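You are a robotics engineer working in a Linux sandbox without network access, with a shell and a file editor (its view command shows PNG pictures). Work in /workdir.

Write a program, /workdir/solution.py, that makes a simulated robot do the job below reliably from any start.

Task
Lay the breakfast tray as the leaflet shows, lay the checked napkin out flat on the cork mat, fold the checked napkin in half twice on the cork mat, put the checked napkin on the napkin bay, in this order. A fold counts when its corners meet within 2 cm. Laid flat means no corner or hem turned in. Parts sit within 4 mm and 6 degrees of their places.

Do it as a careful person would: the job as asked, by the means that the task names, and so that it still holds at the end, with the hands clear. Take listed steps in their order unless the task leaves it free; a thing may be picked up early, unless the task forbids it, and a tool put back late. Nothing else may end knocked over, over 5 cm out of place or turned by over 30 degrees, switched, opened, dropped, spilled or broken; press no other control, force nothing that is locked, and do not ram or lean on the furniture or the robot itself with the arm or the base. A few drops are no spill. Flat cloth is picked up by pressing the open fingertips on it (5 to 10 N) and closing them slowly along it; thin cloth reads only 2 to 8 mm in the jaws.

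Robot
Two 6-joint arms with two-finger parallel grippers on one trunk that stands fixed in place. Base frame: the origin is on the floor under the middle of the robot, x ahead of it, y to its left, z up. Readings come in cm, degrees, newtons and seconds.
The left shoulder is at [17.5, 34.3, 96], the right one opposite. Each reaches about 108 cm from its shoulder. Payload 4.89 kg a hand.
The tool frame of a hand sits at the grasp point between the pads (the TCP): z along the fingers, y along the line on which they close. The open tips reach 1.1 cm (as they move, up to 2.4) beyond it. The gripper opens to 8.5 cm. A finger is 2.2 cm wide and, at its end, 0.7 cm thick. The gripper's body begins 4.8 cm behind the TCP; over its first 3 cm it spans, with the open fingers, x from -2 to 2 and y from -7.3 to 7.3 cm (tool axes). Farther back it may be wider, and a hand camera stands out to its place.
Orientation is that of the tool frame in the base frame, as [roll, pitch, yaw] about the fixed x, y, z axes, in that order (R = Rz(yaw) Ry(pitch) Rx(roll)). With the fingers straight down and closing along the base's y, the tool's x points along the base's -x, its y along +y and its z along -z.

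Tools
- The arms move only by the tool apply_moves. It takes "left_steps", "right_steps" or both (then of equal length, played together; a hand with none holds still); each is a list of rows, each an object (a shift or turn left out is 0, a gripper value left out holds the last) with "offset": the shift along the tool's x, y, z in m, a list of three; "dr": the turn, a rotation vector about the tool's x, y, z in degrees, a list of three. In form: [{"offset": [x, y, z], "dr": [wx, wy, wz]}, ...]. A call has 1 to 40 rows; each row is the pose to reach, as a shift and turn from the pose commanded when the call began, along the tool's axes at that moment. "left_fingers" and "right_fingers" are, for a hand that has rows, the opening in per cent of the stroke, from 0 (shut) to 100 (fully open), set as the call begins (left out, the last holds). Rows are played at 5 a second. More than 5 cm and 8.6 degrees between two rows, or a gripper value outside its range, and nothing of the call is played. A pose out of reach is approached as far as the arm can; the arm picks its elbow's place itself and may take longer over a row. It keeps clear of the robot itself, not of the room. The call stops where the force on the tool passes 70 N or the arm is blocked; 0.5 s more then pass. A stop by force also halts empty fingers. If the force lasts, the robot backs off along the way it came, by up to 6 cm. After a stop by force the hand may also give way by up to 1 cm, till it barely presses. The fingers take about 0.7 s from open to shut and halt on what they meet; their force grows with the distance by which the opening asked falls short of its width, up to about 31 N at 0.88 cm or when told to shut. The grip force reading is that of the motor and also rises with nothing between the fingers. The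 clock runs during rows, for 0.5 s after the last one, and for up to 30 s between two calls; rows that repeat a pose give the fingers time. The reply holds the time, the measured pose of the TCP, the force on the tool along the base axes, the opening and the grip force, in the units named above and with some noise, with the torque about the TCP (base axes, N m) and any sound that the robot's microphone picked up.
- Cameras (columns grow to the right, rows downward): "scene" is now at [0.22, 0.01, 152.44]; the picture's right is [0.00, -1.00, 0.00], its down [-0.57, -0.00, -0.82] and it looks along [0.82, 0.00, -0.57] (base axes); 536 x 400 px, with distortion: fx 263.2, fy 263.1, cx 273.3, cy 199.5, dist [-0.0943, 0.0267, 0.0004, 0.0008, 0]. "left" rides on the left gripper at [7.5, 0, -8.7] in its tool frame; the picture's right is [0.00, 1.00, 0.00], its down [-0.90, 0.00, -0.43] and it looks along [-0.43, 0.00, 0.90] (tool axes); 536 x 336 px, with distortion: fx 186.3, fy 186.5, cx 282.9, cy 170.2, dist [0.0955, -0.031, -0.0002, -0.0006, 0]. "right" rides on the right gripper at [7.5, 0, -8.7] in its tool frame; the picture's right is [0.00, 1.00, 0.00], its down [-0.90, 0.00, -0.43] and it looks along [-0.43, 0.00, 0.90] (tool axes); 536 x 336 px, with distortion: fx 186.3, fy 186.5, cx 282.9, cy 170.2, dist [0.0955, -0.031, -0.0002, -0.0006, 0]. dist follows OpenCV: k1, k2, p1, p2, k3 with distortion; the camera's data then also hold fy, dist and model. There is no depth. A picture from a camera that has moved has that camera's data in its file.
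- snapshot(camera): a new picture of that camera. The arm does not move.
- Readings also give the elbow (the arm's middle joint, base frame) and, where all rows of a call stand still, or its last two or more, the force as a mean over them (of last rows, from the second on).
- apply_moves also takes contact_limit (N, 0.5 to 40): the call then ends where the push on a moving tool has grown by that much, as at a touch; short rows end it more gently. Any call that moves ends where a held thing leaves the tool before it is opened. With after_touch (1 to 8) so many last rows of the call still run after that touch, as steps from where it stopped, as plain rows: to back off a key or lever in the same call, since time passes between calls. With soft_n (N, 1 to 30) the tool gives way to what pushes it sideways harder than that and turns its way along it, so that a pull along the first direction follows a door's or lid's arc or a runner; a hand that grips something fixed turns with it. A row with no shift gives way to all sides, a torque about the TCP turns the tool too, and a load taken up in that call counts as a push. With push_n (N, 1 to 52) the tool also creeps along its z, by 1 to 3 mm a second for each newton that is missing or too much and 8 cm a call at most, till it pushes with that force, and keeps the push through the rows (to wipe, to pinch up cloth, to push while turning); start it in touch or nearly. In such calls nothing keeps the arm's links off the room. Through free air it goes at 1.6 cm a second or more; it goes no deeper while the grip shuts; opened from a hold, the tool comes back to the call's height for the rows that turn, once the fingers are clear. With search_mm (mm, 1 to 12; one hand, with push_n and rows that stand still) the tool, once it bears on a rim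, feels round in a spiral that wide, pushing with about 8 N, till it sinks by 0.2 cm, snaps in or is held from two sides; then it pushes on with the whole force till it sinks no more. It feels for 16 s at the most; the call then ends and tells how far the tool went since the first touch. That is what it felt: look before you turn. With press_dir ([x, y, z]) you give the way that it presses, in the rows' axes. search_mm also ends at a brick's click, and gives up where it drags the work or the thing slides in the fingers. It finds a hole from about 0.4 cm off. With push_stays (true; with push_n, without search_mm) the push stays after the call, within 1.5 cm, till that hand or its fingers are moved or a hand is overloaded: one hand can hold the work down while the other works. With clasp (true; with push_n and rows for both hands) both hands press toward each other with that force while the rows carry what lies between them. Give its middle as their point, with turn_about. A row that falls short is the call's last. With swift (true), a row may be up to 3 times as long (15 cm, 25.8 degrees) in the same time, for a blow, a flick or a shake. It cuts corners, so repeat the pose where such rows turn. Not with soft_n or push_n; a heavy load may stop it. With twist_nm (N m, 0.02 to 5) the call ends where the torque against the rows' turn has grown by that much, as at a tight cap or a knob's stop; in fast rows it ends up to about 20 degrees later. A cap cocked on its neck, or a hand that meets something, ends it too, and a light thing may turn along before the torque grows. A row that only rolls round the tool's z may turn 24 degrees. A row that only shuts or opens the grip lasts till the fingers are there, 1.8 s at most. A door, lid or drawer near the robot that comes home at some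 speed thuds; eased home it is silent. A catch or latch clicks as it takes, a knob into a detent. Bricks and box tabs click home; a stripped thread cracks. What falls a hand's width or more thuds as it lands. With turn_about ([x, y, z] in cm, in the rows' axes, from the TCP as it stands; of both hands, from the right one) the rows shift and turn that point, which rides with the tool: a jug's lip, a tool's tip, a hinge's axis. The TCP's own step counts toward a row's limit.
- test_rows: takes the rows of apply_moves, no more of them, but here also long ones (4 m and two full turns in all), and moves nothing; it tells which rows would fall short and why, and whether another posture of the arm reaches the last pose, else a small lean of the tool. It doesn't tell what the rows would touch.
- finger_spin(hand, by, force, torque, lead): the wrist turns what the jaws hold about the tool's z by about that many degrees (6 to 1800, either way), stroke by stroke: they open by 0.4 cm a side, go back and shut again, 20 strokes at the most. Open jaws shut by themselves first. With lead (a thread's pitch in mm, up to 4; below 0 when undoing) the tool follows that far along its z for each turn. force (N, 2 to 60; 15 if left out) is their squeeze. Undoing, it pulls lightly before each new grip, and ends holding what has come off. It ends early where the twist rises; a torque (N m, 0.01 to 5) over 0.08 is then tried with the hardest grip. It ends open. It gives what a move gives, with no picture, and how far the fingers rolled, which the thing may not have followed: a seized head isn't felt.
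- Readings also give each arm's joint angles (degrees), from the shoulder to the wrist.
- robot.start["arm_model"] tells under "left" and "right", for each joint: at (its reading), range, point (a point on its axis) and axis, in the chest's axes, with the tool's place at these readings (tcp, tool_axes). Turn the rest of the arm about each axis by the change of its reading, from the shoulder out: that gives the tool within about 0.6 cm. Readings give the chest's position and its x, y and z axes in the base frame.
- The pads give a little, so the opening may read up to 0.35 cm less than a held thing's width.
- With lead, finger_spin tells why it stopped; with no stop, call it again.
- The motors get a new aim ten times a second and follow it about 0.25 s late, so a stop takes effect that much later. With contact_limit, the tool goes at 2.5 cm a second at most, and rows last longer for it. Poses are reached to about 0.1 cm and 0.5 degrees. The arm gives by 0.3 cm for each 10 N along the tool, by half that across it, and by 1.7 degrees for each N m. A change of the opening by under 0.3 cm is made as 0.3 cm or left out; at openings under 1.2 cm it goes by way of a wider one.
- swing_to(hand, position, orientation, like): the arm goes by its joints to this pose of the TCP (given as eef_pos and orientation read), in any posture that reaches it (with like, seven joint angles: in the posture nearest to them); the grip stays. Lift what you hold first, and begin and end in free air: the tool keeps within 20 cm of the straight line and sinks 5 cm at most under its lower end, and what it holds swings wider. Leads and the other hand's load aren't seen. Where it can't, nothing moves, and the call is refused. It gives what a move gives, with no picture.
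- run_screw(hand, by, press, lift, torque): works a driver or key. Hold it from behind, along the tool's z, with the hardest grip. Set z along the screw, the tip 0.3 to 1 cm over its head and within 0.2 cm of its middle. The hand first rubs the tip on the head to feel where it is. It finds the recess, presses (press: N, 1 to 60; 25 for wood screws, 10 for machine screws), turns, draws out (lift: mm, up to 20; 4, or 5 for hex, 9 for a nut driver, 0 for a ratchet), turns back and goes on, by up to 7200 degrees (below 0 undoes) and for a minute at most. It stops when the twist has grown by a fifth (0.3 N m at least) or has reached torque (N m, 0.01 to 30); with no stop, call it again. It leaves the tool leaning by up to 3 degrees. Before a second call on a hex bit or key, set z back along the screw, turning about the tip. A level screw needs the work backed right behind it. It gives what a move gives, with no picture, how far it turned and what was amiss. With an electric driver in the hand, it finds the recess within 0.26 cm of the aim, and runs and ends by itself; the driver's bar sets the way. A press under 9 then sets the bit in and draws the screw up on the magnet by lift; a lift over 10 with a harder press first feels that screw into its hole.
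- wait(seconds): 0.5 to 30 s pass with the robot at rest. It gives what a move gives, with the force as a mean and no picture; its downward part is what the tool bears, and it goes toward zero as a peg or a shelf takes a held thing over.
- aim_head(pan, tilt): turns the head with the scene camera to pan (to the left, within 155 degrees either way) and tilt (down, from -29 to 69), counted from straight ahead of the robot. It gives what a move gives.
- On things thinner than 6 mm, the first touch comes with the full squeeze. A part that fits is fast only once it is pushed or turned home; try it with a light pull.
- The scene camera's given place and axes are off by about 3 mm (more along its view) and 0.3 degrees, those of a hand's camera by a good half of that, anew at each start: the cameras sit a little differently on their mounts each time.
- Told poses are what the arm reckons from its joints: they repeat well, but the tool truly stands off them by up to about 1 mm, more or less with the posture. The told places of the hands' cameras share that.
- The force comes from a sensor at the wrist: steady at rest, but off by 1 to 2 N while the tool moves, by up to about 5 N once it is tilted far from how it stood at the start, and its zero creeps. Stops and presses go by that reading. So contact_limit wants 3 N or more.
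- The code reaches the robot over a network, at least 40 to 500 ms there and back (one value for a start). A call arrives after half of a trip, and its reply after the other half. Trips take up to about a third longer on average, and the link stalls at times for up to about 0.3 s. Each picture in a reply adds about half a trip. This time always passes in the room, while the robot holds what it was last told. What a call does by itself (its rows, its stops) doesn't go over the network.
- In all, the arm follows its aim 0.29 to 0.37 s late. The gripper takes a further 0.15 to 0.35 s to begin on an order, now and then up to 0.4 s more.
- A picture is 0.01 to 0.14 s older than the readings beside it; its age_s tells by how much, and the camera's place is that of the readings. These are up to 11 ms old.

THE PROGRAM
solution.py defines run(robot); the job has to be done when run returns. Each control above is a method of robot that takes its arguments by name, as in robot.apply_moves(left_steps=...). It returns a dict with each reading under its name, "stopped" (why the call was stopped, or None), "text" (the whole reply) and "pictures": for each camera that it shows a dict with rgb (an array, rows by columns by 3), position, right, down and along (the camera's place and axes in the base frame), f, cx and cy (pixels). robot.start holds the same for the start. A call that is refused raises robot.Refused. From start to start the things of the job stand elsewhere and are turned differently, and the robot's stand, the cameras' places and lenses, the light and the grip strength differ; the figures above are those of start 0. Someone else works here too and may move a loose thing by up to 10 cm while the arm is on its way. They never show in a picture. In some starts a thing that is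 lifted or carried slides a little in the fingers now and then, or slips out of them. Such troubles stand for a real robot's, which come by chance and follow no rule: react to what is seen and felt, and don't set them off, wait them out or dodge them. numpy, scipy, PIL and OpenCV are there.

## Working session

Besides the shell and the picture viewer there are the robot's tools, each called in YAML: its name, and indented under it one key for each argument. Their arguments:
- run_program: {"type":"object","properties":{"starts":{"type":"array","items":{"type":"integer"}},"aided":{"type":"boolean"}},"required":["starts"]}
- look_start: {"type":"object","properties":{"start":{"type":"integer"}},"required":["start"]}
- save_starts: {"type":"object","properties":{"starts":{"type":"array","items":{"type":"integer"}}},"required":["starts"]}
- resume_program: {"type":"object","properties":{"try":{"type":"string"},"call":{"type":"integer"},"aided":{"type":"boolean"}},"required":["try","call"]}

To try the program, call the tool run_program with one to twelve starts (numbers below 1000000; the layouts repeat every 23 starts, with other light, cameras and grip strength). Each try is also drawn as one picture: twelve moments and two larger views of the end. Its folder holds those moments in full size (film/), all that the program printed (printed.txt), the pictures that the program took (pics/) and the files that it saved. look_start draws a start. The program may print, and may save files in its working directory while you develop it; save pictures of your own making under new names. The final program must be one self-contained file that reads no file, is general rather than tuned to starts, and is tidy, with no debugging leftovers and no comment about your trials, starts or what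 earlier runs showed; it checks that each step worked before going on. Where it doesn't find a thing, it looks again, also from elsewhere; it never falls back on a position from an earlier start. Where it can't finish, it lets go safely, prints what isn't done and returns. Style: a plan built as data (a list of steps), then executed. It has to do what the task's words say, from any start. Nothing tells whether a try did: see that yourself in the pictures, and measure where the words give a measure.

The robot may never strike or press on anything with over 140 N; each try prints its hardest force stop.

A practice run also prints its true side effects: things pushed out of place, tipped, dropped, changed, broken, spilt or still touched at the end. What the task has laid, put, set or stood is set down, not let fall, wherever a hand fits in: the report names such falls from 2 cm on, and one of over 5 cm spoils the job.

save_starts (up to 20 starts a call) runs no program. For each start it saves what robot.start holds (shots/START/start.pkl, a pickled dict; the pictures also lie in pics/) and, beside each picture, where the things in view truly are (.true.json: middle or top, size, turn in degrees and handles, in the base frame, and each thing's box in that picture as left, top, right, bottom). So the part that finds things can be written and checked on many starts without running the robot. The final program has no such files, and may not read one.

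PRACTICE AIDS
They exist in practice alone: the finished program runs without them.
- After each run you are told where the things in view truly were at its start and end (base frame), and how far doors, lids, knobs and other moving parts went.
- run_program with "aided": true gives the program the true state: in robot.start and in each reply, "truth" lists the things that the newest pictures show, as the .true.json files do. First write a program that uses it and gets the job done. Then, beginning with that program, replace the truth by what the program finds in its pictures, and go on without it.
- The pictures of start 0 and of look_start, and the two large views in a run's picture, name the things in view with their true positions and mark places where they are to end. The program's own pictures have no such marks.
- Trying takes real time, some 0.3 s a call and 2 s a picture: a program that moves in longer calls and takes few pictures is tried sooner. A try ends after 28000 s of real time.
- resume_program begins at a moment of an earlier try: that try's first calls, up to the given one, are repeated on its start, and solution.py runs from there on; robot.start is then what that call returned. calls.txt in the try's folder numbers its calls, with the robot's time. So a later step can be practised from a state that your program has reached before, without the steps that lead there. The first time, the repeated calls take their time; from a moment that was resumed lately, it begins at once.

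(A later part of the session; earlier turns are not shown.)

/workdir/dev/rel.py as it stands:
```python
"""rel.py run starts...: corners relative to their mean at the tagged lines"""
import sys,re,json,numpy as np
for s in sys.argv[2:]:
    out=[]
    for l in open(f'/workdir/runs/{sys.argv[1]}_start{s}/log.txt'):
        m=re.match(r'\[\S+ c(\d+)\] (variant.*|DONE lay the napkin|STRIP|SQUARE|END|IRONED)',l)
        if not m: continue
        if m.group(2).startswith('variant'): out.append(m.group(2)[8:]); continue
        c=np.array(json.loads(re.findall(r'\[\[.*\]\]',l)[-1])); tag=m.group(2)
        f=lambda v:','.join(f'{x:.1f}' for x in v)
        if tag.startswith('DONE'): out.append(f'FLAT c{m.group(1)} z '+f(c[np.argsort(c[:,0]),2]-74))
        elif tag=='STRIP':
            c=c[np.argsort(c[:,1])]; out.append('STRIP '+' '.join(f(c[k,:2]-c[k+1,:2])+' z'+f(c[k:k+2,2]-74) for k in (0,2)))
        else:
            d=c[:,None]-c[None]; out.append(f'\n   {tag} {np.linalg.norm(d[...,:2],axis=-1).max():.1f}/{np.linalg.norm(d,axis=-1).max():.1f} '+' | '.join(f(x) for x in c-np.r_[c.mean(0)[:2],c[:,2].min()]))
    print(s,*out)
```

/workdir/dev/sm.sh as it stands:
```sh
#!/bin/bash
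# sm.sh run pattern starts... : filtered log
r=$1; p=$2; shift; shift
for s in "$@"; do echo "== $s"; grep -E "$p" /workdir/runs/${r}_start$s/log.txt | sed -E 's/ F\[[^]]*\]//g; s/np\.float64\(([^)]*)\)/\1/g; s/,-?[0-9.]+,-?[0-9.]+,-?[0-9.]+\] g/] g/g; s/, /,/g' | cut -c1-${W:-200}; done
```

run_program:
  starts: [288,289,290,291,292,293,294,295,296,297,298,299]
  aided: true

```text
start 288: the program ran to its end; ended at 671 s after 325 calls; force stops 0; side effects: none; picture: runs/052_start288/film.png
truly, at the start (base frame, cm): juice glass middle [98.3, 46.6, 78.2], turned -2.0 degrees; salt shaker middle [93.0, 40.4, 77.6], turned -2.0 degrees; marmalade pot middle [87.8, 47.3, 76.6], turned -2.0 degrees; egg cup middle [77.7, 48.0, 76.3], turned -2.0 degrees; marmalade pot lid middle [82.1, 41.6, 75.8], turned -2.0 degrees; boiled egg middle [70.6, 42.3, 77.5], turned -2.0 degrees; checked napkin middle [85.2, -8.5, 76.1], its own corners [[79.6, -5.0, 74.1], [85.5, -16.5, 74.1], [85.2, -8.3, 79.8], [81.5, 2.7, 74.1]], 18% lying open; cork mat top [85.0, -12.0, 74.0], turned -90.0 degrees; napkin bay top [76.6, 22.5, 74.6], turned -90.0 degrees
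truly, at the end (base frame, cm): juice glass middle [99.4, 27.3, 78.4], turned -15.0 degrees; salt shaker middle [99.7, 17.3, 77.8], turned -16.0 degrees; marmalade pot middle [91.1, 17.5, 76.8], turned -12.0 degrees; egg cup middle [90.7, 27.4, 76.5], turned -7.0 degrees; marmalade pot lid middle [91.1, 17.4, 79.8], turned -18.0 degrees; boiled egg middle [90.7, 27.4, 79.9], turned -13.0 degrees; checked napkin middle [76.1, 23.2, 74.9], its own corners [[68.5, 30.8, 74.8], [68.6, 30.6, 74.7], [69.5, 29.9, 75.4], [69.0, 30.1, 75.0]], 26% lying open; cork mat top [85.0, -12.0, 74.0], turned -90.0 degrees; napkin bay top [76.6, 22.5, 74.6], turned -90.0 degrees
lay the marmalade pot on the tray: the marmalade pot is not between the fingers
The job is done.

start 289: the program ran to its end; ended at 569 s after 284 calls; force stops 0; side effects: none; picture: runs/052_start289/film.png
truly, at the start (base frame, cm): juice glass middle [98.3, 56.1, 78.2], turned 1.0 degrees; salt shaker middle [93.4, 49.5, 77.6], turned 1.0 degrees; marmalade pot middle [87.8, 56.1, 76.6], turned 1.0 degrees; egg cup middle [77.6, 56.3, 76.3], turned 1.0 degrees; marmalade pot lid middle [80.9, 48.6, 75.9], turned -132.0 degrees; boiled egg middle [70.9, 50.2, 77.5], turned 1.0 degrees; checked napkin middle [82.4, 3.3, 76.3], its own corners [[77.6, 3.1, 74.4], [86.3, -5.2, 74.3], [80.0, 0.6, 78.4], [76.8, 12.9, 74.1]], 16% lying open; cork mat top [85.0, -2.0, 74.0], turned -90.0 degrees; napkin bay top [76.6, 32.5, 74.6], turned -90.0 degrees; breakfast tray middle [85.0, 32.5, 74.9], turned -90.0 degrees; crockery tray middle [84.9, 53.4, 75.0], turned -89.0 degrees
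truly, at the end (base frame, cm): juice glass middle [99.3, 37.3, 78.4], turned -11.0 degrees; salt shaker middle [99.5, 27.3, 77.8], turned -13.0 degrees; marmalade pot middle [91.1, 27.4, 76.8], turned -18.0 degrees; egg cup middle [90.7, 37.4, 76.5], turned -37.0 degrees; marmalade pot lid middle [91.1, 27.4, 79.8], turned -147.0 degrees; boiled egg middle [90.7, 37.4, 79.9], turned -10.0 degrees; checked napkin middle [76.1, 32.6, 74.9], its own corners [[69.0, 40.5, 74.7], [69.1, 40.0, 75.2], [69.1, 40.3, 75.1], [69.2, 40.7, 74.9]], 26% lying open; cork mat top [85.0, -2.0, 74.0], turned -90.0 degrees; napkin bay top [76.6, 32.5, 74.6], turned -90.0 degrees
lay the egg cup on the tray: the egg cup is not between the fingers
The job is done.

start 290: the program ran to its end; ended at 901 s after 364 calls; force stops 0; side effects: bt napkin is still touched; picture: runs/052_start290/film.png
truly, at the start (base frame, cm): juice glass middle [97.5, 51.4, 78.2], turned -3.0 degrees; salt shaker middle [92.1, 45.2, 77.6], turned -3.0 degrees; marmalade pot middle [87.0, 52.2, 76.6], turned -3.0 degrees; egg cup middle [76.8, 53.0, 76.3], turned -3.0 degrees; marmalade pot lid middle [79.2, 46.3, 75.8], turned -17.0 degrees; boiled egg middle [69.7, 47.4, 77.5], turned -3.0 degrees; checked napkin middle [80.5, -8.6, 75.9], its own corners [[73.4, -9.7, 74.1], [84.7, -15.5, 74.2], [92.5, -10.3, 74.1], [70.7, -0.6, 74.1]], 26% lying open; cork mat top [85.0, -7.0, 74.0], turned -90.0 degrees; napkin bay top [76.6, 27.5, 74.6], turned -90.0 degrees
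truly, at the end (base frame, cm): juice glass middle [99.2, 32.3, 78.4], turned -15.0 degrees; salt shaker middle [99.6, 22.3, 77.8], turned -17.0 degrees; marmalade pot middle [91.0, 22.6, 76.8], turned -23.0 degrees; egg cup middle [90.6, 32.6, 76.5], turned -79.0 degrees; marmalade pot lid middle [91.1, 22.6, 79.8], turned -32.0 degrees; boiled egg middle [90.6, 32.6, 79.9], turned -14.0 degrees; checked napkin middle [85.3, 19.2, 88.5], its own corners [[85.5, 19.7, 99.0], [85.1, 19.1, 98.5], [85.0, 19.1, 99.2], [85.8, 20.0, 99.4]], 8% lying open; cork mat top [85.0, -7.0, 74.0], turned -90.0 degrees; napkin bay top [76.6, 27.5, 74.6], turned -90.0 degrees; breakfast tray middle [85.0, 27.5, 74.9], turned -90.0 degrees; breakfast leaflet middle [120.8, 18.5, 87.3], turned -104.0 degrees
cut

start 291: the program ran to its end; ended at 903 s after 373 calls; force stops 0; side effects: none; picture: runs/052_start291/film.png
truly, at the start (base frame, cm): juice glass middle [103.3, 46.8, 78.2], turned -6.0 degrees; salt shaker middle [97.7, 40.8, 77.6], turned -6.0 degrees; marmalade pot middle [92.9, 48.1, 76.6], turned -6.0 degrees; egg cup middle [86.2, 50.8, 76.3], turned -64.0 degrees; marmalade pot lid middle [86.8, 42.7, 75.8], turned -6.0 degrees; boiled egg middle [75.4, 44.1, 77.5], turned -6.0 degrees; checked napkin middle [84.9, -15.3, 75.9], its own corners [[78.8, -13.3, 74.1], [86.0, -24.9, 74.3], [79.8, -18.8, 78.5], [82.1, -2.4, 74.1]], 19% lying open; cork mat top [90.0, -12.0, 74.0], turned -90.0 degrees; napkin bay top [81.6, 22.5, 74.6], turned -90.0 degrees; breakfast tray middle [90.0, 22.5, 74.9], turned -90.0 degrees; crockery tray middle [89.6, 45.7, 75.0], turned -96.0 degrees
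truly, at the end (base frame, cm): checked napkin middle [81.3, -7.5, 74.1], its own corners [[66.4, -23.7, 74.0], [95.4, -20.3, 74.6], [96.4, 7.6, 75.5], [67.3, 6.0, 74.1]], 97% lying open; cork mat top [90.0, -12.0, 74.0], turned -90.0 degrees; napkin bay top [81.6, 22.5, 74.6], turned -90.0 degrees; breakfast tray middle [90.0, 22.5, 74.9], turned -90.0 degrees
laying the napkin out anew: the napkin is not in the fingers
laying the napkin out anew: the napkin is no longer where it was seen
laying the napkin out anew: the napkin is no longer where it was seen
laying the napkin out anew: the napkin is no longer where it was seen
laying the napkin out anew: the napkin is no longer where it was seen
laying the napkin out anew: the napkin is no longer where it was seen
laying the napkin out anew: the napkin is no longer where it was seen
cut

start 292: the program ran to its end; ended at 551 s after 260 calls; force stops 0; side effects: none; picture: runs/052_start292/film.png
truly, at the start (base frame, cm): juice glass middle [98.8, 53.7, 78.2], turned -3.0 degrees; salt shaker middle [93.5, 47.5, 77.6], turned -3.0 degrees; marmalade pot middle [88.4, 54.4, 76.6], turned -3.0 degrees; egg cup middle [78.2, 55.3, 76.3], turned -3.0 degrees; marmalade pot lid middle [78.3, 47.7, 75.9], turned -46.0 degrees; boiled egg middle [71.1, 49.6, 77.5], turned -3.0 degrees; checked napkin middle [87.3, -9.0, 76.0], its own corners [[81.8, -8.3, 74.1], [92.4, -15.2, 74.4], [85.8, -11.3, 77.8], [79.1, -0.2, 74.1]], 17% lying open; cork mat top [85.0, -7.0, 74.0], turned -90.0 degrees; napkin bay top [76.6, 27.5, 74.6], turned -90.0 degrees
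truly, at the end (base frame, cm): juice glass middle [99.2, 32.2, 78.4], turned -9.0 degrees; salt shaker middle [99.6, 22.3, 77.8], turned -18.0 degrees; marmalade pot middle [91.1, 22.5, 76.8], turned -24.0 degrees; egg cup middle [90.7, 32.6, 76.5], turned -50.0 degrees; marmalade pot lid middle [91.1, 22.6, 79.8], turned -63.0 degrees; boiled egg middle [90.7, 32.6, 79.9], turned -16.0 degrees; checked napkin middle [76.1, 28.1, 74.9], its own corners [[68.5, 35.6, 75.2], [69.0, 35.9, 75.3], [68.7, 35.5, 74.7], [69.4, 35.2, 75.9]], 26% lying open; cork mat top [85.0, -7.0, 74.0], turned -90.0 degrees; napkin bay top [76.6, 27.5, 74.6], turned -90.0 degrees
The job is done.

start 293: the program ran to its end; ended at 689 s after 315 calls; force stops 0; side effects: none; picture: runs/052_start293/film.png
truly, at the start (base frame, cm): juice glass middle [98.9, 54.9, 78.2], turned 4.0 degrees; salt shaker middle [94.3, 48.1, 77.6], turned 4.0 degrees; marmalade pot middle [88.4, 54.5, 76.6], turned 4.0 degrees; egg cup middle [78.2, 54.1, 76.3], turned 4.0 degrees; marmalade pot lid middle [83.3, 48.2, 75.8], turned 4.0 degrees; boiled egg middle [71.8, 47.7, 77.5], turned 4.0 degrees; checked napkin middle [81.4, -12.1, 76.0], its own corners [[75.5, -11.5, 74.1], [86.2, -18.6, 74.1], [77.9, -12.5, 79.0], [72.6, -4.4, 74.1]], 17% lying open; cork mat top [85.0, -7.0, 74.0], turned -90.0 degrees; napkin bay top [76.6, 27.5, 74.6], turned -90.0 degrees
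truly, at the end (base frame, cm): juice glass middle [99.3, 32.2, 78.4], turned -10.0 degrees; salt shaker middle [99.5, 22.2, 77.8], turned -12.0 degrees; marmalade pot middle [91.0, 22.5, 76.8], turned -18.0 degrees; egg cup middle [90.7, 32.5, 76.5], turned -12.0 degrees; marmalade pot lid middle [91.0, 22.4, 79.8], turned -14.0 degrees; boiled egg middle [90.7, 32.5, 79.9], turned -8.0 degrees; checked napkin middle [76.1, 27.9, 74.9], its own corners [[68.8, 35.5, 75.2], [69.9, 35.0, 75.6], [69.1, 35.8, 74.7], [69.1, 36.0, 75.3]], 26% lying open; cork mat top [85.0, -7.0, 74.0], turned -90.0 degrees; napkin bay top [76.6, 27.5, 74.6], turned -90.0 degrees
The job is done.

start 294: the program ran to its end; ended at 487 s after 244 calls; force stops 0; side effects: none; picture: runs/052_start294/film.png
truly, at the start (base frame, cm): juice glass middle [98.9, 60.7, 78.2], turned 2.0 degrees; salt shaker middle [94.2, 54.0, 77.6], turned 2.0 degrees; marmalade pot middle [88.4, 60.4, 76.6], turned 2.0 degrees; egg cup middle [78.2, 60.3, 76.3], turned 2.0 degrees; marmalade pot lid middle [83.2, 54.3, 75.8], turned 2.0 degrees; boiled egg middle [71.7, 54.0, 77.5], turned 2.0 degrees; checked napkin middle [82.7, 4.1, 75.8], its own corners [[78.1, 8.1, 74.3], [84.1, -4.2, 74.3], [79.5, 1.4, 78.1], [77.2, 15.2, 74.1]], 19% lying open; napkin bay top [76.6, 37.5, 74.6], turned -90.0 degrees; breakfast tray middle [85.0, 37.5, 74.9], turned -90.0 degrees; crockery tray middle [85.5, 57.6, 75.0], turned -88.0 degrees
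truly, at the end (base frame, cm): juice glass middle [99.3, 42.3, 78.4], turned -9.0 degrees; salt shaker middle [99.5, 32.4, 77.8], turned -11.0 degrees; marmalade pot middle [91.1, 32.6, 76.8], turned -17.0 degrees; egg cup middle [90.6, 42.6, 76.5], turned -2.0 degrees; marmalade pot lid middle [91.1, 32.7, 79.8], turned -13.0 degrees; boiled egg middle [90.6, 42.6, 79.9], turned -8.0 degrees; checked napkin middle [76.1, 37.9, 74.9], its own corners [[69.2, 45.3, 75.1], [69.2, 45.7, 75.1], [69.1, 46.0, 74.7], [69.4, 45.3, 75.2]], 26% lying open; cork mat top [85.0, 3.0, 74.0], turned -90.0 degrees; napkin bay top [76.6, 37.5, 74.6], turned -90.0 degrees
The job is done.

start 295: the program ran to its end; ended at 735 s after 360 calls; force stops 0; side effects: none; picture: runs/052_start295/film.png
truly, at the start (base frame, cm): juice glass middle [97.7, 40.4, 78.2], turned -6.0 degrees; salt shaker middle [92.0, 34.5, 77.6], turned -6.0 degrees; marmalade pot middle [87.2, 41.8, 76.6], turned -6.0 degrees; egg cup middle [78.7, 43.5, 76.3], turned 167.0 degrees; marmalade pot lid middle [78.9, 35.9, 75.8], turned 5.0 degrees; boiled egg middle [69.7, 38.0, 77.5], turned -6.0 degrees; checked napkin middle [82.1, -14.7, 75.9], its own corners [[76.4, -14.1, 74.1], [86.2, -22.4, 74.2], [79.3, -19.0, 76.4], [74.5, -4.8, 74.2]], 17% lying open; cork mat top [85.0, -17.0, 74.0], turned -90.0 degrees; napkin bay top [76.6, 17.5, 74.6], turned -90.0 degrees
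truly, at the end (base frame, cm): juice glass middle [99.3, 22.3, 78.4], turned -18.0 degrees; salt shaker middle [99.5, 12.3, 77.8], turned -19.0 degrees; marmalade pot middle [91.1, 12.5, 76.8], turned -29.0 degrees; egg cup middle [90.5, 22.5, 76.5], turned 67.0 degrees; marmalade pot lid middle [91.2, 12.5, 79.8], turned -10.0 degrees; boiled egg middle [90.5, 22.5, 79.9], turned -15.0 degrees; checked napkin middle [75.9, 17.6, 74.9], its own corners [[68.6, 25.2, 75.2], [69.2, 25.0, 75.7], [68.8, 25.5, 74.7], [68.8, 25.4, 75.2]], 26% lying open; cork mat top [85.0, -17.0, 74.0], turned -90.0 degrees; napkin bay top [76.6, 17.5, 74.6], turned -90.0 degrees
lay the egg cup on the tray: the egg cup is not between the fingers
lay the egg cup on the tray: the egg cup does not sit in its place
laying the napkin out anew: the left hand does not reach the napkin
The job is done.

start 296: the program ran to its end; ended at 514 s after 235 calls; force stops 0; side effects: none; picture: runs/052_start296/film.png
truly, at the start (base frame, cm): juice glass middle [97.9, 49.9, 78.2], turned 2.0 degrees; salt shaker middle [93.1, 43.3, 77.6], turned 2.0 degrees; marmalade pot middle [87.4, 49.8, 76.6], turned 2.0 degrees; egg cup middle [77.2, 49.8, 76.3], turned 2.0 degrees; marmalade pot lid middle [82.1, 43.8, 75.8], turned 2.0 degrees; boiled egg middle [70.6, 43.7, 77.5], turned 2.0 degrees; checked napkin middle [90.1, -8.4, 76.0], its own corners [[84.8, -6.1, 74.1], [89.3, -18.0, 74.3], [89.4, -2.3, 76.9], [89.7, 4.5, 74.1]], 20% lying open; cork mat top [85.0, -7.0, 74.0], turned -90.0 degrees; napkin bay top [76.6, 27.5, 74.6], turned -90.0 degrees
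truly, at the end (base frame, cm): juice glass middle [99.4, 32.3, 78.4], turned -9.0 degrees; salt shaker middle [99.6, 22.3, 77.8], turned -11.0 degrees; marmalade pot middle [91.1, 22.4, 76.8], turned -17.0 degrees; egg cup middle [90.7, 32.4, 76.5], turned -11.0 degrees; marmalade pot lid middle [91.1, 22.3, 79.8], turned -13.0 degrees; boiled egg middle [90.7, 32.4, 79.9], turned -7.0 degrees; checked napkin middle [75.9, 28.1, 74.9], its own corners [[69.0, 35.4, 75.3], [68.7, 35.8, 74.7], [69.3, 35.8, 74.8], [68.8, 35.4, 74.8]], 26% lying open; cork mat top [85.0, -7.0, 74.0], turned -90.0 degrees; napkin bay top [76.6, 27.5, 74.6], turned -90.0 degrees
The job is done.

start 297: the program ran to its end; ended at 824 s after 369 calls; force stops 0; side effects: none; picture: runs/052_start297/film.png
truly, at the start (base frame, cm): juice glass middle [98.4, 39.6, 78.2], turned 0.0 degrees; salt shaker middle [93.4, 33.1, 77.6], turned 0.0 degrees; marmalade pot middle [87.9, 39.9, 76.6], turned 0.0 degrees; egg cup middle [76.3, 42.0, 76.3], turned 79.0 degrees; marmalade pot lid middle [82.4, 34.0, 75.8], turned 0.0 degrees; boiled egg middle [70.9, 34.2, 77.5], turned 0.0 degrees; checked napkin middle [83.0, -19.9, 76.0], its own corners [[77.8, -16.4, 74.1], [83.7, -28.6, 74.3], [79.5, -22.9, 78.0], [79.0, -9.0, 74.1]], 17% lying open; cork mat top [85.0, -17.0, 74.0], turned -90.0 degrees; napkin bay top [76.6, 17.5, 74.6], turned -90.0 degrees
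truly, at the end (base frame, cm): juice glass middle [99.2, 22.3, 78.4], turned -11.0 degrees; salt shaker middle [99.7, 12.3, 77.8], turned -22.0 degrees; marmalade pot middle [91.1, 12.6, 76.8], turned -18.0 degrees; egg cup middle [90.6, 22.5, 76.5], turned 66.0 degrees; marmalade pot lid middle [91.2, 12.5, 79.8], turned -13.0 degrees; boiled egg middle [90.6, 22.5, 79.9], turned -7.0 degrees; checked napkin middle [76.1, 18.0, 74.9], its own corners [[69.1, 26.4, 74.7], [70.0, 25.0, 75.6], [68.8, 25.3, 74.8], [69.5, 26.2, 75.5]], 26% lying open; cork mat top [85.0, -17.0, 74.0], turned -90.0 degrees; napkin bay top [76.6, 17.5, 74.6], turned -90.0 degrees
The job is done.

start 298: the program ran to its end; ended at 622 s after 302 calls; force stops 0; side effects: none; picture: runs/052_start298/film.png
truly, at the start (base frame, cm): juice glass middle [98.5, 58.2, 78.2], turned 4.0 degrees; salt shaker middle [94.0, 51.3, 77.6], turned 4.0 degrees; marmalade pot middle [88.0, 57.6, 76.6], turned 4.0 degrees; egg cup middle [77.8, 57.1, 76.3], turned 4.0 degrees; marmalade pot lid middle [83.0, 51.3, 75.8], turned 4.0 degrees; boiled egg middle [71.5, 50.7, 77.5], turned 4.0 degrees; checked napkin middle [83.1, 4.0, 76.0], its own corners [[77.6, 4.3, 74.1], [88.3, -3.8, 74.4], [82.1, -2.2, 78.1], [74.8, 13.9, 74.1]], 18% lying open; cork mat top [85.0, -2.0, 74.0], turned -90.0 degrees; napkin bay top [76.6, 32.5, 74.6], turned -90.0 degrees
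truly, at the end (base frame, cm): juice glass middle [99.3, 37.5, 78.4], turned 25.0 degrees; salt shaker middle [99.6, 27.2, 77.8], turned -11.0 degrees; marmalade pot middle [91.0, 27.5, 76.8], turned -16.0 degrees; egg cup middle [90.7, 37.6, 76.5], turned -1.0 degrees; marmalade pot lid middle [91.0, 27.6, 79.8], turned -13.0 degrees; boiled egg middle [90.7, 37.6, 79.9], turned -7.0 degrees; checked napkin middle [75.9, 33.0, 74.9], its own corners [[69.0, 41.0, 75.1], [69.0, 41.4, 75.1], [69.1, 41.3, 74.7], [69.1, 40.5, 75.1]], 26% lying open; cork mat top [85.0, -2.0, 74.0], turned -90.0 degrees; napkin bay top [76.6, 32.5, 74.6], turned -90.0 degrees
lay the juice glass on the tray: the juice glass does not sit in its place
The job is done.

start 299: the program ran to its end; ended at 532 s after 243 calls; force stops 0; side effects: none; picture: runs/052_start299/film.png
truly, at the start (base frame, cm): juice glass middle [98.5, 51.9, 78.2], turned -1.0 degrees; salt shaker middle [93.3, 45.5, 77.6], turned -1.0 degrees; marmalade pot middle [88.0, 52.3, 76.6], turned -1.0 degrees; egg cup middle [79.9, 51.8, 76.3], turned 94.0 degrees; marmalade pot lid middle [84.5, 45.3, 75.9], turned 177.0 degrees; boiled egg middle [70.9, 47.0, 77.5], turned -1.0 degrees; checked napkin middle [82.2, -10.0, 76.2], its own corners [[75.4, -9.8, 74.1], [85.2, -18.0, 74.3], [80.0, -14.5, 78.3], [72.6, -2.9, 74.1]], 19% lying open; cork mat top [85.0, -7.0, 74.0], turned -90.0 degrees; napkin bay top [76.6, 27.5, 74.6], turned -90.0 degrees; breakfast tray middle [85.0, 27.5, 74.9], turned -90.0 degrees; crockery tray middle [84.9, 49.7, 75.0], turned -91.0 degrees
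truly, at the end (base frame, cm): juice glass middle [99.3, 32.2, 78.4], turned -13.0 degrees; salt shaker middle [99.5, 22.3, 77.8], turned -16.0 degrees; marmalade pot middle [91.1, 22.5, 76.8], turned -31.0 degrees; egg cup middle [90.6, 32.5, 76.5], turned 79.0 degrees; marmalade pot lid middle [91.1, 22.5, 79.8], turned 156.0 degrees; boiled egg middle [90.6, 32.5, 79.9], turned -12.0 degrees; checked napkin middle [76.0, 28.4, 74.9], its own corners [[68.6, 35.8, 75.0], [69.0, 36.5, 75.2], [68.8, 36.1, 74.7], [69.2, 35.6, 75.1]], 26% lying open; cork mat top [85.0, -7.0, 74.0], turned -90.0 degrees; napkin bay top [76.6, 27.5, 74.6], turned -90.0 degrees
The job is done.
```

```bash
cd /workdir/dev; python3 rel.py 052 $(seq 288 299) | grep -v END; W=190 ./sm.sh 052 'survey|corner|quad|TROUBLE|laid|drawn|aim|DONE lay the (boiled|napkin)|shoulder' 291
```

```text
288 FLAT c246 z 0.3,1.2,1.0,0.1 STRIP -0.1,0.0 z0.1,0.8 0.6,-0.9 z1.4,0.3 
   SQUARE 0.8/1.3 -0.2,0.4,0.0 | -0.1,0.0,0.0 | 0.3,-0.2,1.0 | 0.1,-0.3,0.3 
289 FLAT c205 z 0.1,0.1,0.4,1.5 STRIP 0.2,0.0 z0.1,0.1 0.0,-0.2 z0.7,0.1 
   SQUARE 0.6/0.7 0.1,-0.1,0.0 | -0.2,-0.1,0.6 | -0.2,-0.0,0.5 | 0.2,0.3,0.3 
290 FLAT c293 z 0.1,1.0,0.1,0.9 STRIP -0.3,-0.9 z0.3,1.1 -0.4,-0.1 z0.1,0.3 
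   SQUARE 1.2/1.2 0.1,0.2,0.0 | -0.0,-0.6,0.8 | -0.4,-0.2,0.6 | 0.4,0.5,0.7
291
292 FLAT c181 z 0.1,1.1,1.2,1.3 STRIP -0.6,-0.5 z0.1,1.2 0.2,-0.3 z0.5,0.1 
   SQUARE 1.0/1.3 -0.6,0.2,0.5 | 0.4,0.3,0.5 | 0.2,-0.3,0.0 | -0.1,-0.1,1.2 
293 FLAT c236 z 0.8,0.1,1.0,1.6 STRIP -0.6,-0.8 z0.1,1.1 0.4,-0.1 z0.5,0.1 
   SQUARE 0.9/0.9 -0.5,0.0,0.2 | 0.1,-0.3,0.8 | 0.2,-0.1,0.0 | 0.3,0.3,0.5 
294 FLAT c165 z 0.1,0.1,1.2,0.3 STRIP -0.2,-0.3 z0.1,0.2 -0.1,0.0 z0.1,0.8 
   SQUARE 0.5/0.6 -0.1,-0.2,0.5 | 0.2,0.2,0.6 | 0.0,0.1,0.0 | -0.1,-0.1,0.6 
295 FLAT c279 z 0.2,0.3,0.9,1.1 STRIP 0.0,-0.3 z0.7,0.1 0.3,-0.2 z0.5,0.1 
   SQUARE 0.3/1.1 -0.2,0.0,0.4 | -0.1,-0.1,1.1 | 0.1,-0.1,0.0 | 0.1,0.1,0.5 
296 FLAT c156 z 0.1,0.1,1.4,1.1 STRIP 0.0,-0.1 z0.5,0.1 0.0,-0.3 z0.1,0.2 
   SQUARE 0.9/1.0 -0.2,-0.0,0.6 | -0.1,-0.1,0.0 | 0.6,0.2,0.1 | -0.3,-0.0,0.0 
297 FLAT c288 z 0.1,1.0,1.0,0.9 STRIP -0.3,-0.7 z0.1,1.3 0.1,-0.2 z0.1,0.1 
   SQUARE 1.2/1.5 -0.1,0.5,0.0 | 0.2,-0.5,0.9 | -0.6,-0.3,0.0 | 0.4,0.4,0.8 
298 FLAT c223 z 0.1,0.1,1.2,0.8 STRIP 0.6,-0.2 z0.2,0.1 0.0,-0.2 z0.6,0.1 
   SQUARE 0.6/0.6 -0.0,0.0,0.4 | 0.1,0.2,0.4 | 0.2,0.0,0.0 | -0.2,-0.3,0.4 
299 FLAT c164 z 0.1,0.1,0.9,1.5 STRIP -0.1,-0.2 z0.1,0.2 0.2,-0.1 z0.4,0.1 
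   SQUARE 1.1/1.1 -0.5,-0.1,0.4 | 0.5,0.4,0.5 | 0.2,-0.1,0.0 | -0.3,-0.1,0.5 
== 291
[195.1 c93] DONE lay the boiled egg on the tray:  [[78.8,-13.3,74.1],[86.0,-24.9,74.3],[79.8,-18.8,78.5],[82.1,-2.4,74.1]] 0.19
[212.3 c99] survey 195:  [[78.8,-13.3,74.1],[86.0,-24.9,74.3],[79.8,-18.8,78.5],[82.1,-2.4,74.1]] 0.19
[212.3 c99] quad
[220.1 c104] aim right [79.67,-2.71] 0.86 [([79.53,-3.33],0.79)]
[236.0 c110] drawn out: r [100.0,-27.1,79.0] g0.22/22.9 [[73.5,-19.7,74.1],[66.9,-8.7,74.1],[80.0,-18.7,74.1],[99.2,-25.0,75.5]] 0.56
[238.9 c112] drawn 572.67 36.71 P 0.79 0 0 26.22 [('R',[68.9,-8.4],0.84,36),('W',[67.9,-14.6],0.77,34),('W',[67.0,-10.3],0.77,37),('W',[72.0,-29.6],0.66,28)]
[238.9 c112] shoulder [84.3,-6.15] [-0.44,-0.9]
[260.6 c120] laid 27.6: l [100.0,-0.0,77.7] g0.22/22.2 | r [100.7,-28.0,77.8] g0.22/23.0 [[73.8,-19.3,74.2],[89.1,8.4,74.1],[95.3,-4.4,74.1],[99.8,-25.4,74.6]] 0.74
[271.2 c126] survey 778:  [[73.8,-19.3,74.2],[89.0,8.5,74.1],[95.4,-4.3,74.1],[99.7,-24.7,74.4]] 0.76
[271.2 c126] quad
[281.6 c129] aim left [88.68,8.27] 0.89 [([89.2,8.38],0.98)]
[281.6 c130] aim right [73.66,-19.25] 0.89 [([74.12,-19.52],0.97)]
[304.6 c137] TROUBLE the napkin is not in the fingers
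[322.2 c145] survey 372:  [[79.7,-17.2,74.1],[94.6,-16.2,75.5],[66.2,-13.2,74.2],[65.5,-8.4,64.0]] 0.44
[322.2 c145] quad
[326.8 c148] aim right [68.76,-23.9] 0.88 [([68.89,-23.89],0.72),([67.25,-23.11],0.69),([67.12,-21.61],0.05)]
[349.6 c154] drawn out: r [100.0,-27.2,79.2] g0.25/22.8 [[73.3,-13.9,74.1],[82.2,-11.8,75.1],[91.6,-29.6,75.9],[86.3,-23.5,74.6]] 0.36
[352.5 c156] drawn 366.99 29.5 R 0.72 0 1 24.01 [('W',[73.4,-13.9],0.96,30),('W',[85.8,-7.4],0.79,24),('W',[74.2,-20.2],0.68,26),('W',[82.4,-9.4],0.48,25)]
[366.9 c159] drawn out: r [100.0,-27.2,79.0] g0.25/23.0 [[77.2,-11.1,74.1],[78.0,-17.2,74.1],[106.9,-21.2,74.1],[90.8,-15.0,75.1]] 0.36
[369.8 c161] drawn 368.06 27.71 R 0.72 0 1 24.21 [('W',[77.3,-11.1],0.93,28),('P',[77.1,-23.3],0.77,23),('R',[106.4,-21.4],0.69,9),('P',[77.9,-16.9],0.59,24)]
[369.8 c161] shoulder [84.4,-8.65] [-0.36,-0.93]
[390.4 c169] laid 26.1: l [100.0,-0.4,77.6] g0.22/22.7 | r [100.8,-27.0,77.8] g0.25/22.9 [[98.8,4.0,74.1],[84.9,-11.6,75.5],[101.6,-20.1,74.0],[92.6,-17.4,74.1]] 0.38
[403.2 c175] survey 423:  [[98.3,4.4,74.2],[84.9,-11.6,75.5],[101.6,-20.1,74.1],[92.6,-17.4,74.1]] 0.41
[403.2 c175] quad
[408.0 c178] aim right [98.1,4.18] 0.82 [([98.01,4.06],0.98)]
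[424.5 c184] drawn out: r [99.9,-27.2,79.0] g0.14/23.0 [[99.6,-27.7,76.6],[74.2,-21.5,75.5],[65.6,-12.7,68.4],[75.9,-15.2,75.0]] 0.38
[427.4 c186] drawn 333.04 33.27 W 0.98 0 0 26.03 [('W',[68.0,-20.2],0.62,32),('P',[69.6,-29.9],0.6,30),('R',[67.4,-26.8],0.58,32),('R',[68.9,-14.3],0.52,33)]
[427.4 c186] shoulder [76.8,-14.75] [-0.03,-1.0]
[448.7 c194] laid 24.5: l [100.1,-0.9,77.8] g0.25/22.4 | r [100.6,-26.3,77.7] g0.14/22.6 [[100.5,-26.4,75.2],[72.7,-27.5,74.1],[73.5,3.6,74.1],[100.6,-1.6,76.1]] 0.87
[459.2 c200] survey 920:  [[102.3,-25.8,75.2],[72.7,-27.5,74.1],[73.4,3.6,74.1],[102.8,-1.2,75.1]] 0.93
[459.2 c200] quad [[103.77,-0.29],[72.89,3.59],[71.78,-28.09],[101.89,-29.15]] [28.92,31.13,31.7,30.14] [1.22,0.61,0.81,0.07]
[469.6 c203] aim left [73.28,3.13] 0.0 [([73.72,3.53],0.98)]
[469.6 c204] aim right [72.37,-27.53] 0.0 []
[491.5 c212] laid 27.2: l [100.1,0.1,77.8] g0.14/22.4 | r [100.8,-27.9,78.0] g0.22/23.1 [[73.1,-29.9,75.5],[101.3,-27.3,75.7],[101.3,-1.4,76.2],[73.9,-0.6,74.3]] 0.92
[502.3 c218] survey 951:  [[73.1,-29.9,75.5],[101.8,-27.7,74.6],[102.7,-0.4,75.3],[73.8,-0.6,74.3]] 0.96
[502.3 c218] quad [[102.79,0.36],[71.88,0.29],[71.95,-31.02],[102.86,-30.02]] [30.38,30.91,31.31,30.92] [0.43,1.6,0.93,1.17]
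[509.1 c221] corner 0 [1.61,0.44,0.43] [103.7   1.2]:  [[73.1,-29.9,75.5],[101.8,-27.7,74.6],[102.7,-0.4,75.3],[73.8,-0.6,74.3]] 0.96
[530.3 c228] corner 0 [1.08,0.38,0.47] [103.7   1.2]:  [[73.1,-29.9,75.5],[101.8,-27.7,74.6],[103.1,0.3,75.1],[73.8,-0.6,74.3]] 0.96
[534.5 c230] corner 1 [1.99,0.42,0.97] [72.2  0.6]:  [[73.1,-29.9,75.5],[101.8,-27.7,74.6],[103.1,0.3,75.1],[73.8,-0.6,74.3]] 0.96
[547.2 c237] corner 1 [1.29,0.37,0.37] [68.8  3.7]:  [[69.7,-26.7,75.5],[98.4,-25.0,74.6],[100.1,3.2,75.1],[70.6,2.4,74.1]] 0.99
[567.5 c246] corner 1 [0.42,0.27,1.35] [68.   6.4]:  [[66.5,-24.0,75.2],[95.4,-22.4,74.6],[97.3,5.8,75.1],[67.7,5.2,74.1]] 0.98
[573.5 c249] survey 905:  [[66.5,-24.0,75.2],[95.4,-22.4,74.6],[97.3,5.8,75.1],[67.7,5.2,74.1]] 0.98
[583.9 c252] aim left [66.79,4.83] 0.0 [([68.46,6.52],0.88),([66.12,4.07],0.4),([67.54,5.27],0.35),([68.86,4.54],0.05)]
[583.9 c253] aim right [68.62,-24.62] 0.0 [([66.45,-24.21],0.77)]
[608.6 c261] laid 27.4: l [100.0,0.3,77.6] g0.22/3.7 | r [101.0,-28.0,78.0] g0.14/23.0 [[101.6,-27.2,77.1],[72.3,-26.0,74.1],[75.3,4.4,74.1],[101.6,-2.7,76.3]] 0.94
[619.0 c267] survey 957:  [[103.0,-29.5,74.3],[72.3,-26.0,74.1],[75.2,4.3,74.1],[102.7,-1.9,75.1]] 0.96
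[619.0 c267] quad [[105.56,0.23],[74.55,4.49],[71.85,-26.72],[102.64,-30.01]] [30.38,31.3,31.32,30.97] [1.81,0.82,0.62,0.3]
[625.8 c270] corner 0 [2.99,0.42,1.51] [106.2   0.9]:  [[103.0,-29.5,74.3],[72.3,-26.0,74.1],[75.2,4.3,74.1],[102.7,-1.9,75.1]] 0.96
[633.4 c273] survey 957:  [[103.0,-29.5,74.3],[72.3,-26.0,74.1],[75.2,4.3,74.1],[102.7,-1.9,75.1]] 0.96
[644.7 c276] aim left [75.09,3.86] 0.0 [([75.26,4.39],0.97)]
[644.7 c277] aim right [72.33,-26.31] 0.0 [([72.46,-26.37],0.93)]
[666.8 c285] laid 26.4: l [100.0,-0.4,77.7] g0.14/22.9 | r [100.9,-27.1,78.0] g0.22/23.1 [[73.2,-30.8,74.2],[101.6,-26.3,75.9],[101.2,-2.1,76.3],[74.1,-0.7,74.1]] 0.91
[677.6 c291] survey 942:  [[73.2,-30.8,74.2],[102.1,-27.3,74.6],[102.6,-1.0,75.7],[74.1,-0.7,74.1]] 0.95
[677.6 c291] quad [[102.8,0.34],[72.31,0.36],[72.28,-31.05],[103.37,-29.52]] [29.86,30.49,31.41,31.13] [0.28,1.56,0.78,1.2]
[684.3 c294] corner 0 [1.86,0.48,0.51] [104.    1.2]:  [[73.2,-30.8,74.2],[102.1,-27.3,74.6],[102.6,-1.0,75.7],[74.1,-0.7,74.1]] 0.95
[705.9 c301] corner 0 [1.47,0.44,0.46] [104.    1.3]:  [[73.2,-30.8,74.2],[102.1,-27.3,74.6],[103.2,0.2,75.3],[74.1,-0.7,74.1]] 0.95
[727.1 c308] corner 0 [1.46,0.41,0.47] [104.    1.4]:  [[73.2,-30.8,74.2],[102.1,-27.3,74.6],[103.3,0.2,75.5],[74.1,-0.7,74.1]] 0.95
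[731.3 c310] corner 1 [1.77,0.42,0.63] [72.7  0.6]:  [[73.2,-30.8,74.2],[102.1,-27.3,74.6],[103.3,0.2,75.5],[74.1,-0.7,74.1]] 0.95
[744.5 c317] corner 1 [1.73,0.41,0.23] [68.8  4. ]:  [[69.9,-27.2,74.2],[98.9,-23.9,74.6],[99.9,4.0,75.5],[70.9,2.3,74.1]] 0.97
[766.1 c326] corner 1 [0.88,0.34,1.79] [67.2  7.7]:  [[66.4,-23.7,74.0],[95.4,-20.3,74.6],[96.4,7.6,75.5],[67.3,6.0,74.1]] 0.97
[772.2 c329] survey 920:  [[66.4,-23.7,74.0],[95.4,-20.3,74.6],[96.4,7.6,75.5],[67.3,6.0,74.1]] 0.97
[783.4 c332] aim left [66.4,6.65] 0.0 []
[783.4 c332] TROUBLE the napkin is no longer where it was seen
[792.9 c336] survey 922:  [[66.4,-23.7,74.0],[95.4,-20.3,74.6],[96.4,7.6,75.5],[67.3,6.0,74.1]] 0.97
[792.9 c336] quad [[96.03,8.18],[65.28,7.52],[65.32,-23.91],[96.69,-22.61]] [30.8,30.76,31.43,31.4] [0.19,1.42,2.66,1.34]
[803.4 c339] aim left [66.29,6.53] 0.0 []
[803.4 c339] TROUBLE the napkin is no longer where it was seen
[812.8 c343] survey 918:  [[66.4,-23.7,74.0],[95.4,-20.3,74.6],[96.4,7.6,75.5],[67.3,6.0,74.1]] 0.97
[812.8 c343] quad [[96.01,8.17],[65.11,7.51],[65.47,-23.91],[96.67,-22.61]] [30.79,30.9,31.42,31.22] [0.17,1.53,2.54,1.32]
[823.2 c346] aim left [66.21,6.45] 0.0 []
[823.2 c346] TROUBLE the napkin is no longer where it was seen
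[832.7 c350] survey 914:  [[66.4,-23.7,74.0],[95.4,-20.3,74.6],[96.4,7.6,75.5],[67.3,6.0,74.1]] 0.97
[832.7 c350] quad [[96.02,8.09],[65.29,7.74],[65.33,-23.87],[96.68,-22.57]] [30.67,30.73,31.61,31.37] [0.12,1.56,2.7,1.31]
[843.0 c353] aim left [66.4,6.64] 0.0 []
[843.0 c353] TROUBLE the napkin is no longer where it was seen
[852.5 c357] survey 921:  [[66.4,-23.7,74.0],[95.4,-20.3,74.6],[96.4,7.6,75.5],[67.3,6.0,74.1]] 0.97
[852.5 c357] quad [[96.02,8.18],[65.28,7.52],[65.32,-23.89],[96.68,-22.59]] [30.77,30.76,31.41,31.39] [0.19,1.42,2.64,1.32]
[863.1 c360] aim left [66.29,6.53] 0.0 []
[863.1 c360] TROUBLE the napkin is no longer where it was seen
[872.6 c364] survey 922:  [[66.4,-23.7,74.0],[95.4,-20.3,74.6],[96.4,7.6,75.5],[67.3,6.0,74.1]] 0.97
[872.6 c364] quad [[96.06,8.19],[65.3,7.59],[65.29,-24.03],[96.67,-22.47]] [30.67,30.77,31.62,31.41] [0.16,1.51,2.83,1.22]
[883.0 c367] aim left [66.38,6.53] 0.0 []
[883.0 c367] TROUBLE the napkin is no longer where it was seen
[892.6 c371] survey 917:  [[66.4,-23.7,74.0],[95.4,-20.3,74.6],[96.4,7.6,75.5],[67.3,6.0,74.1]] 0.97
[892.6 c371] quad [[96.04,8.27],[65.28,7.61],[65.32,-23.88],[96.7,-22.58]] [30.85,30.77,31.49,31.41] [0.19,1.47,2.71,1.26]
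```

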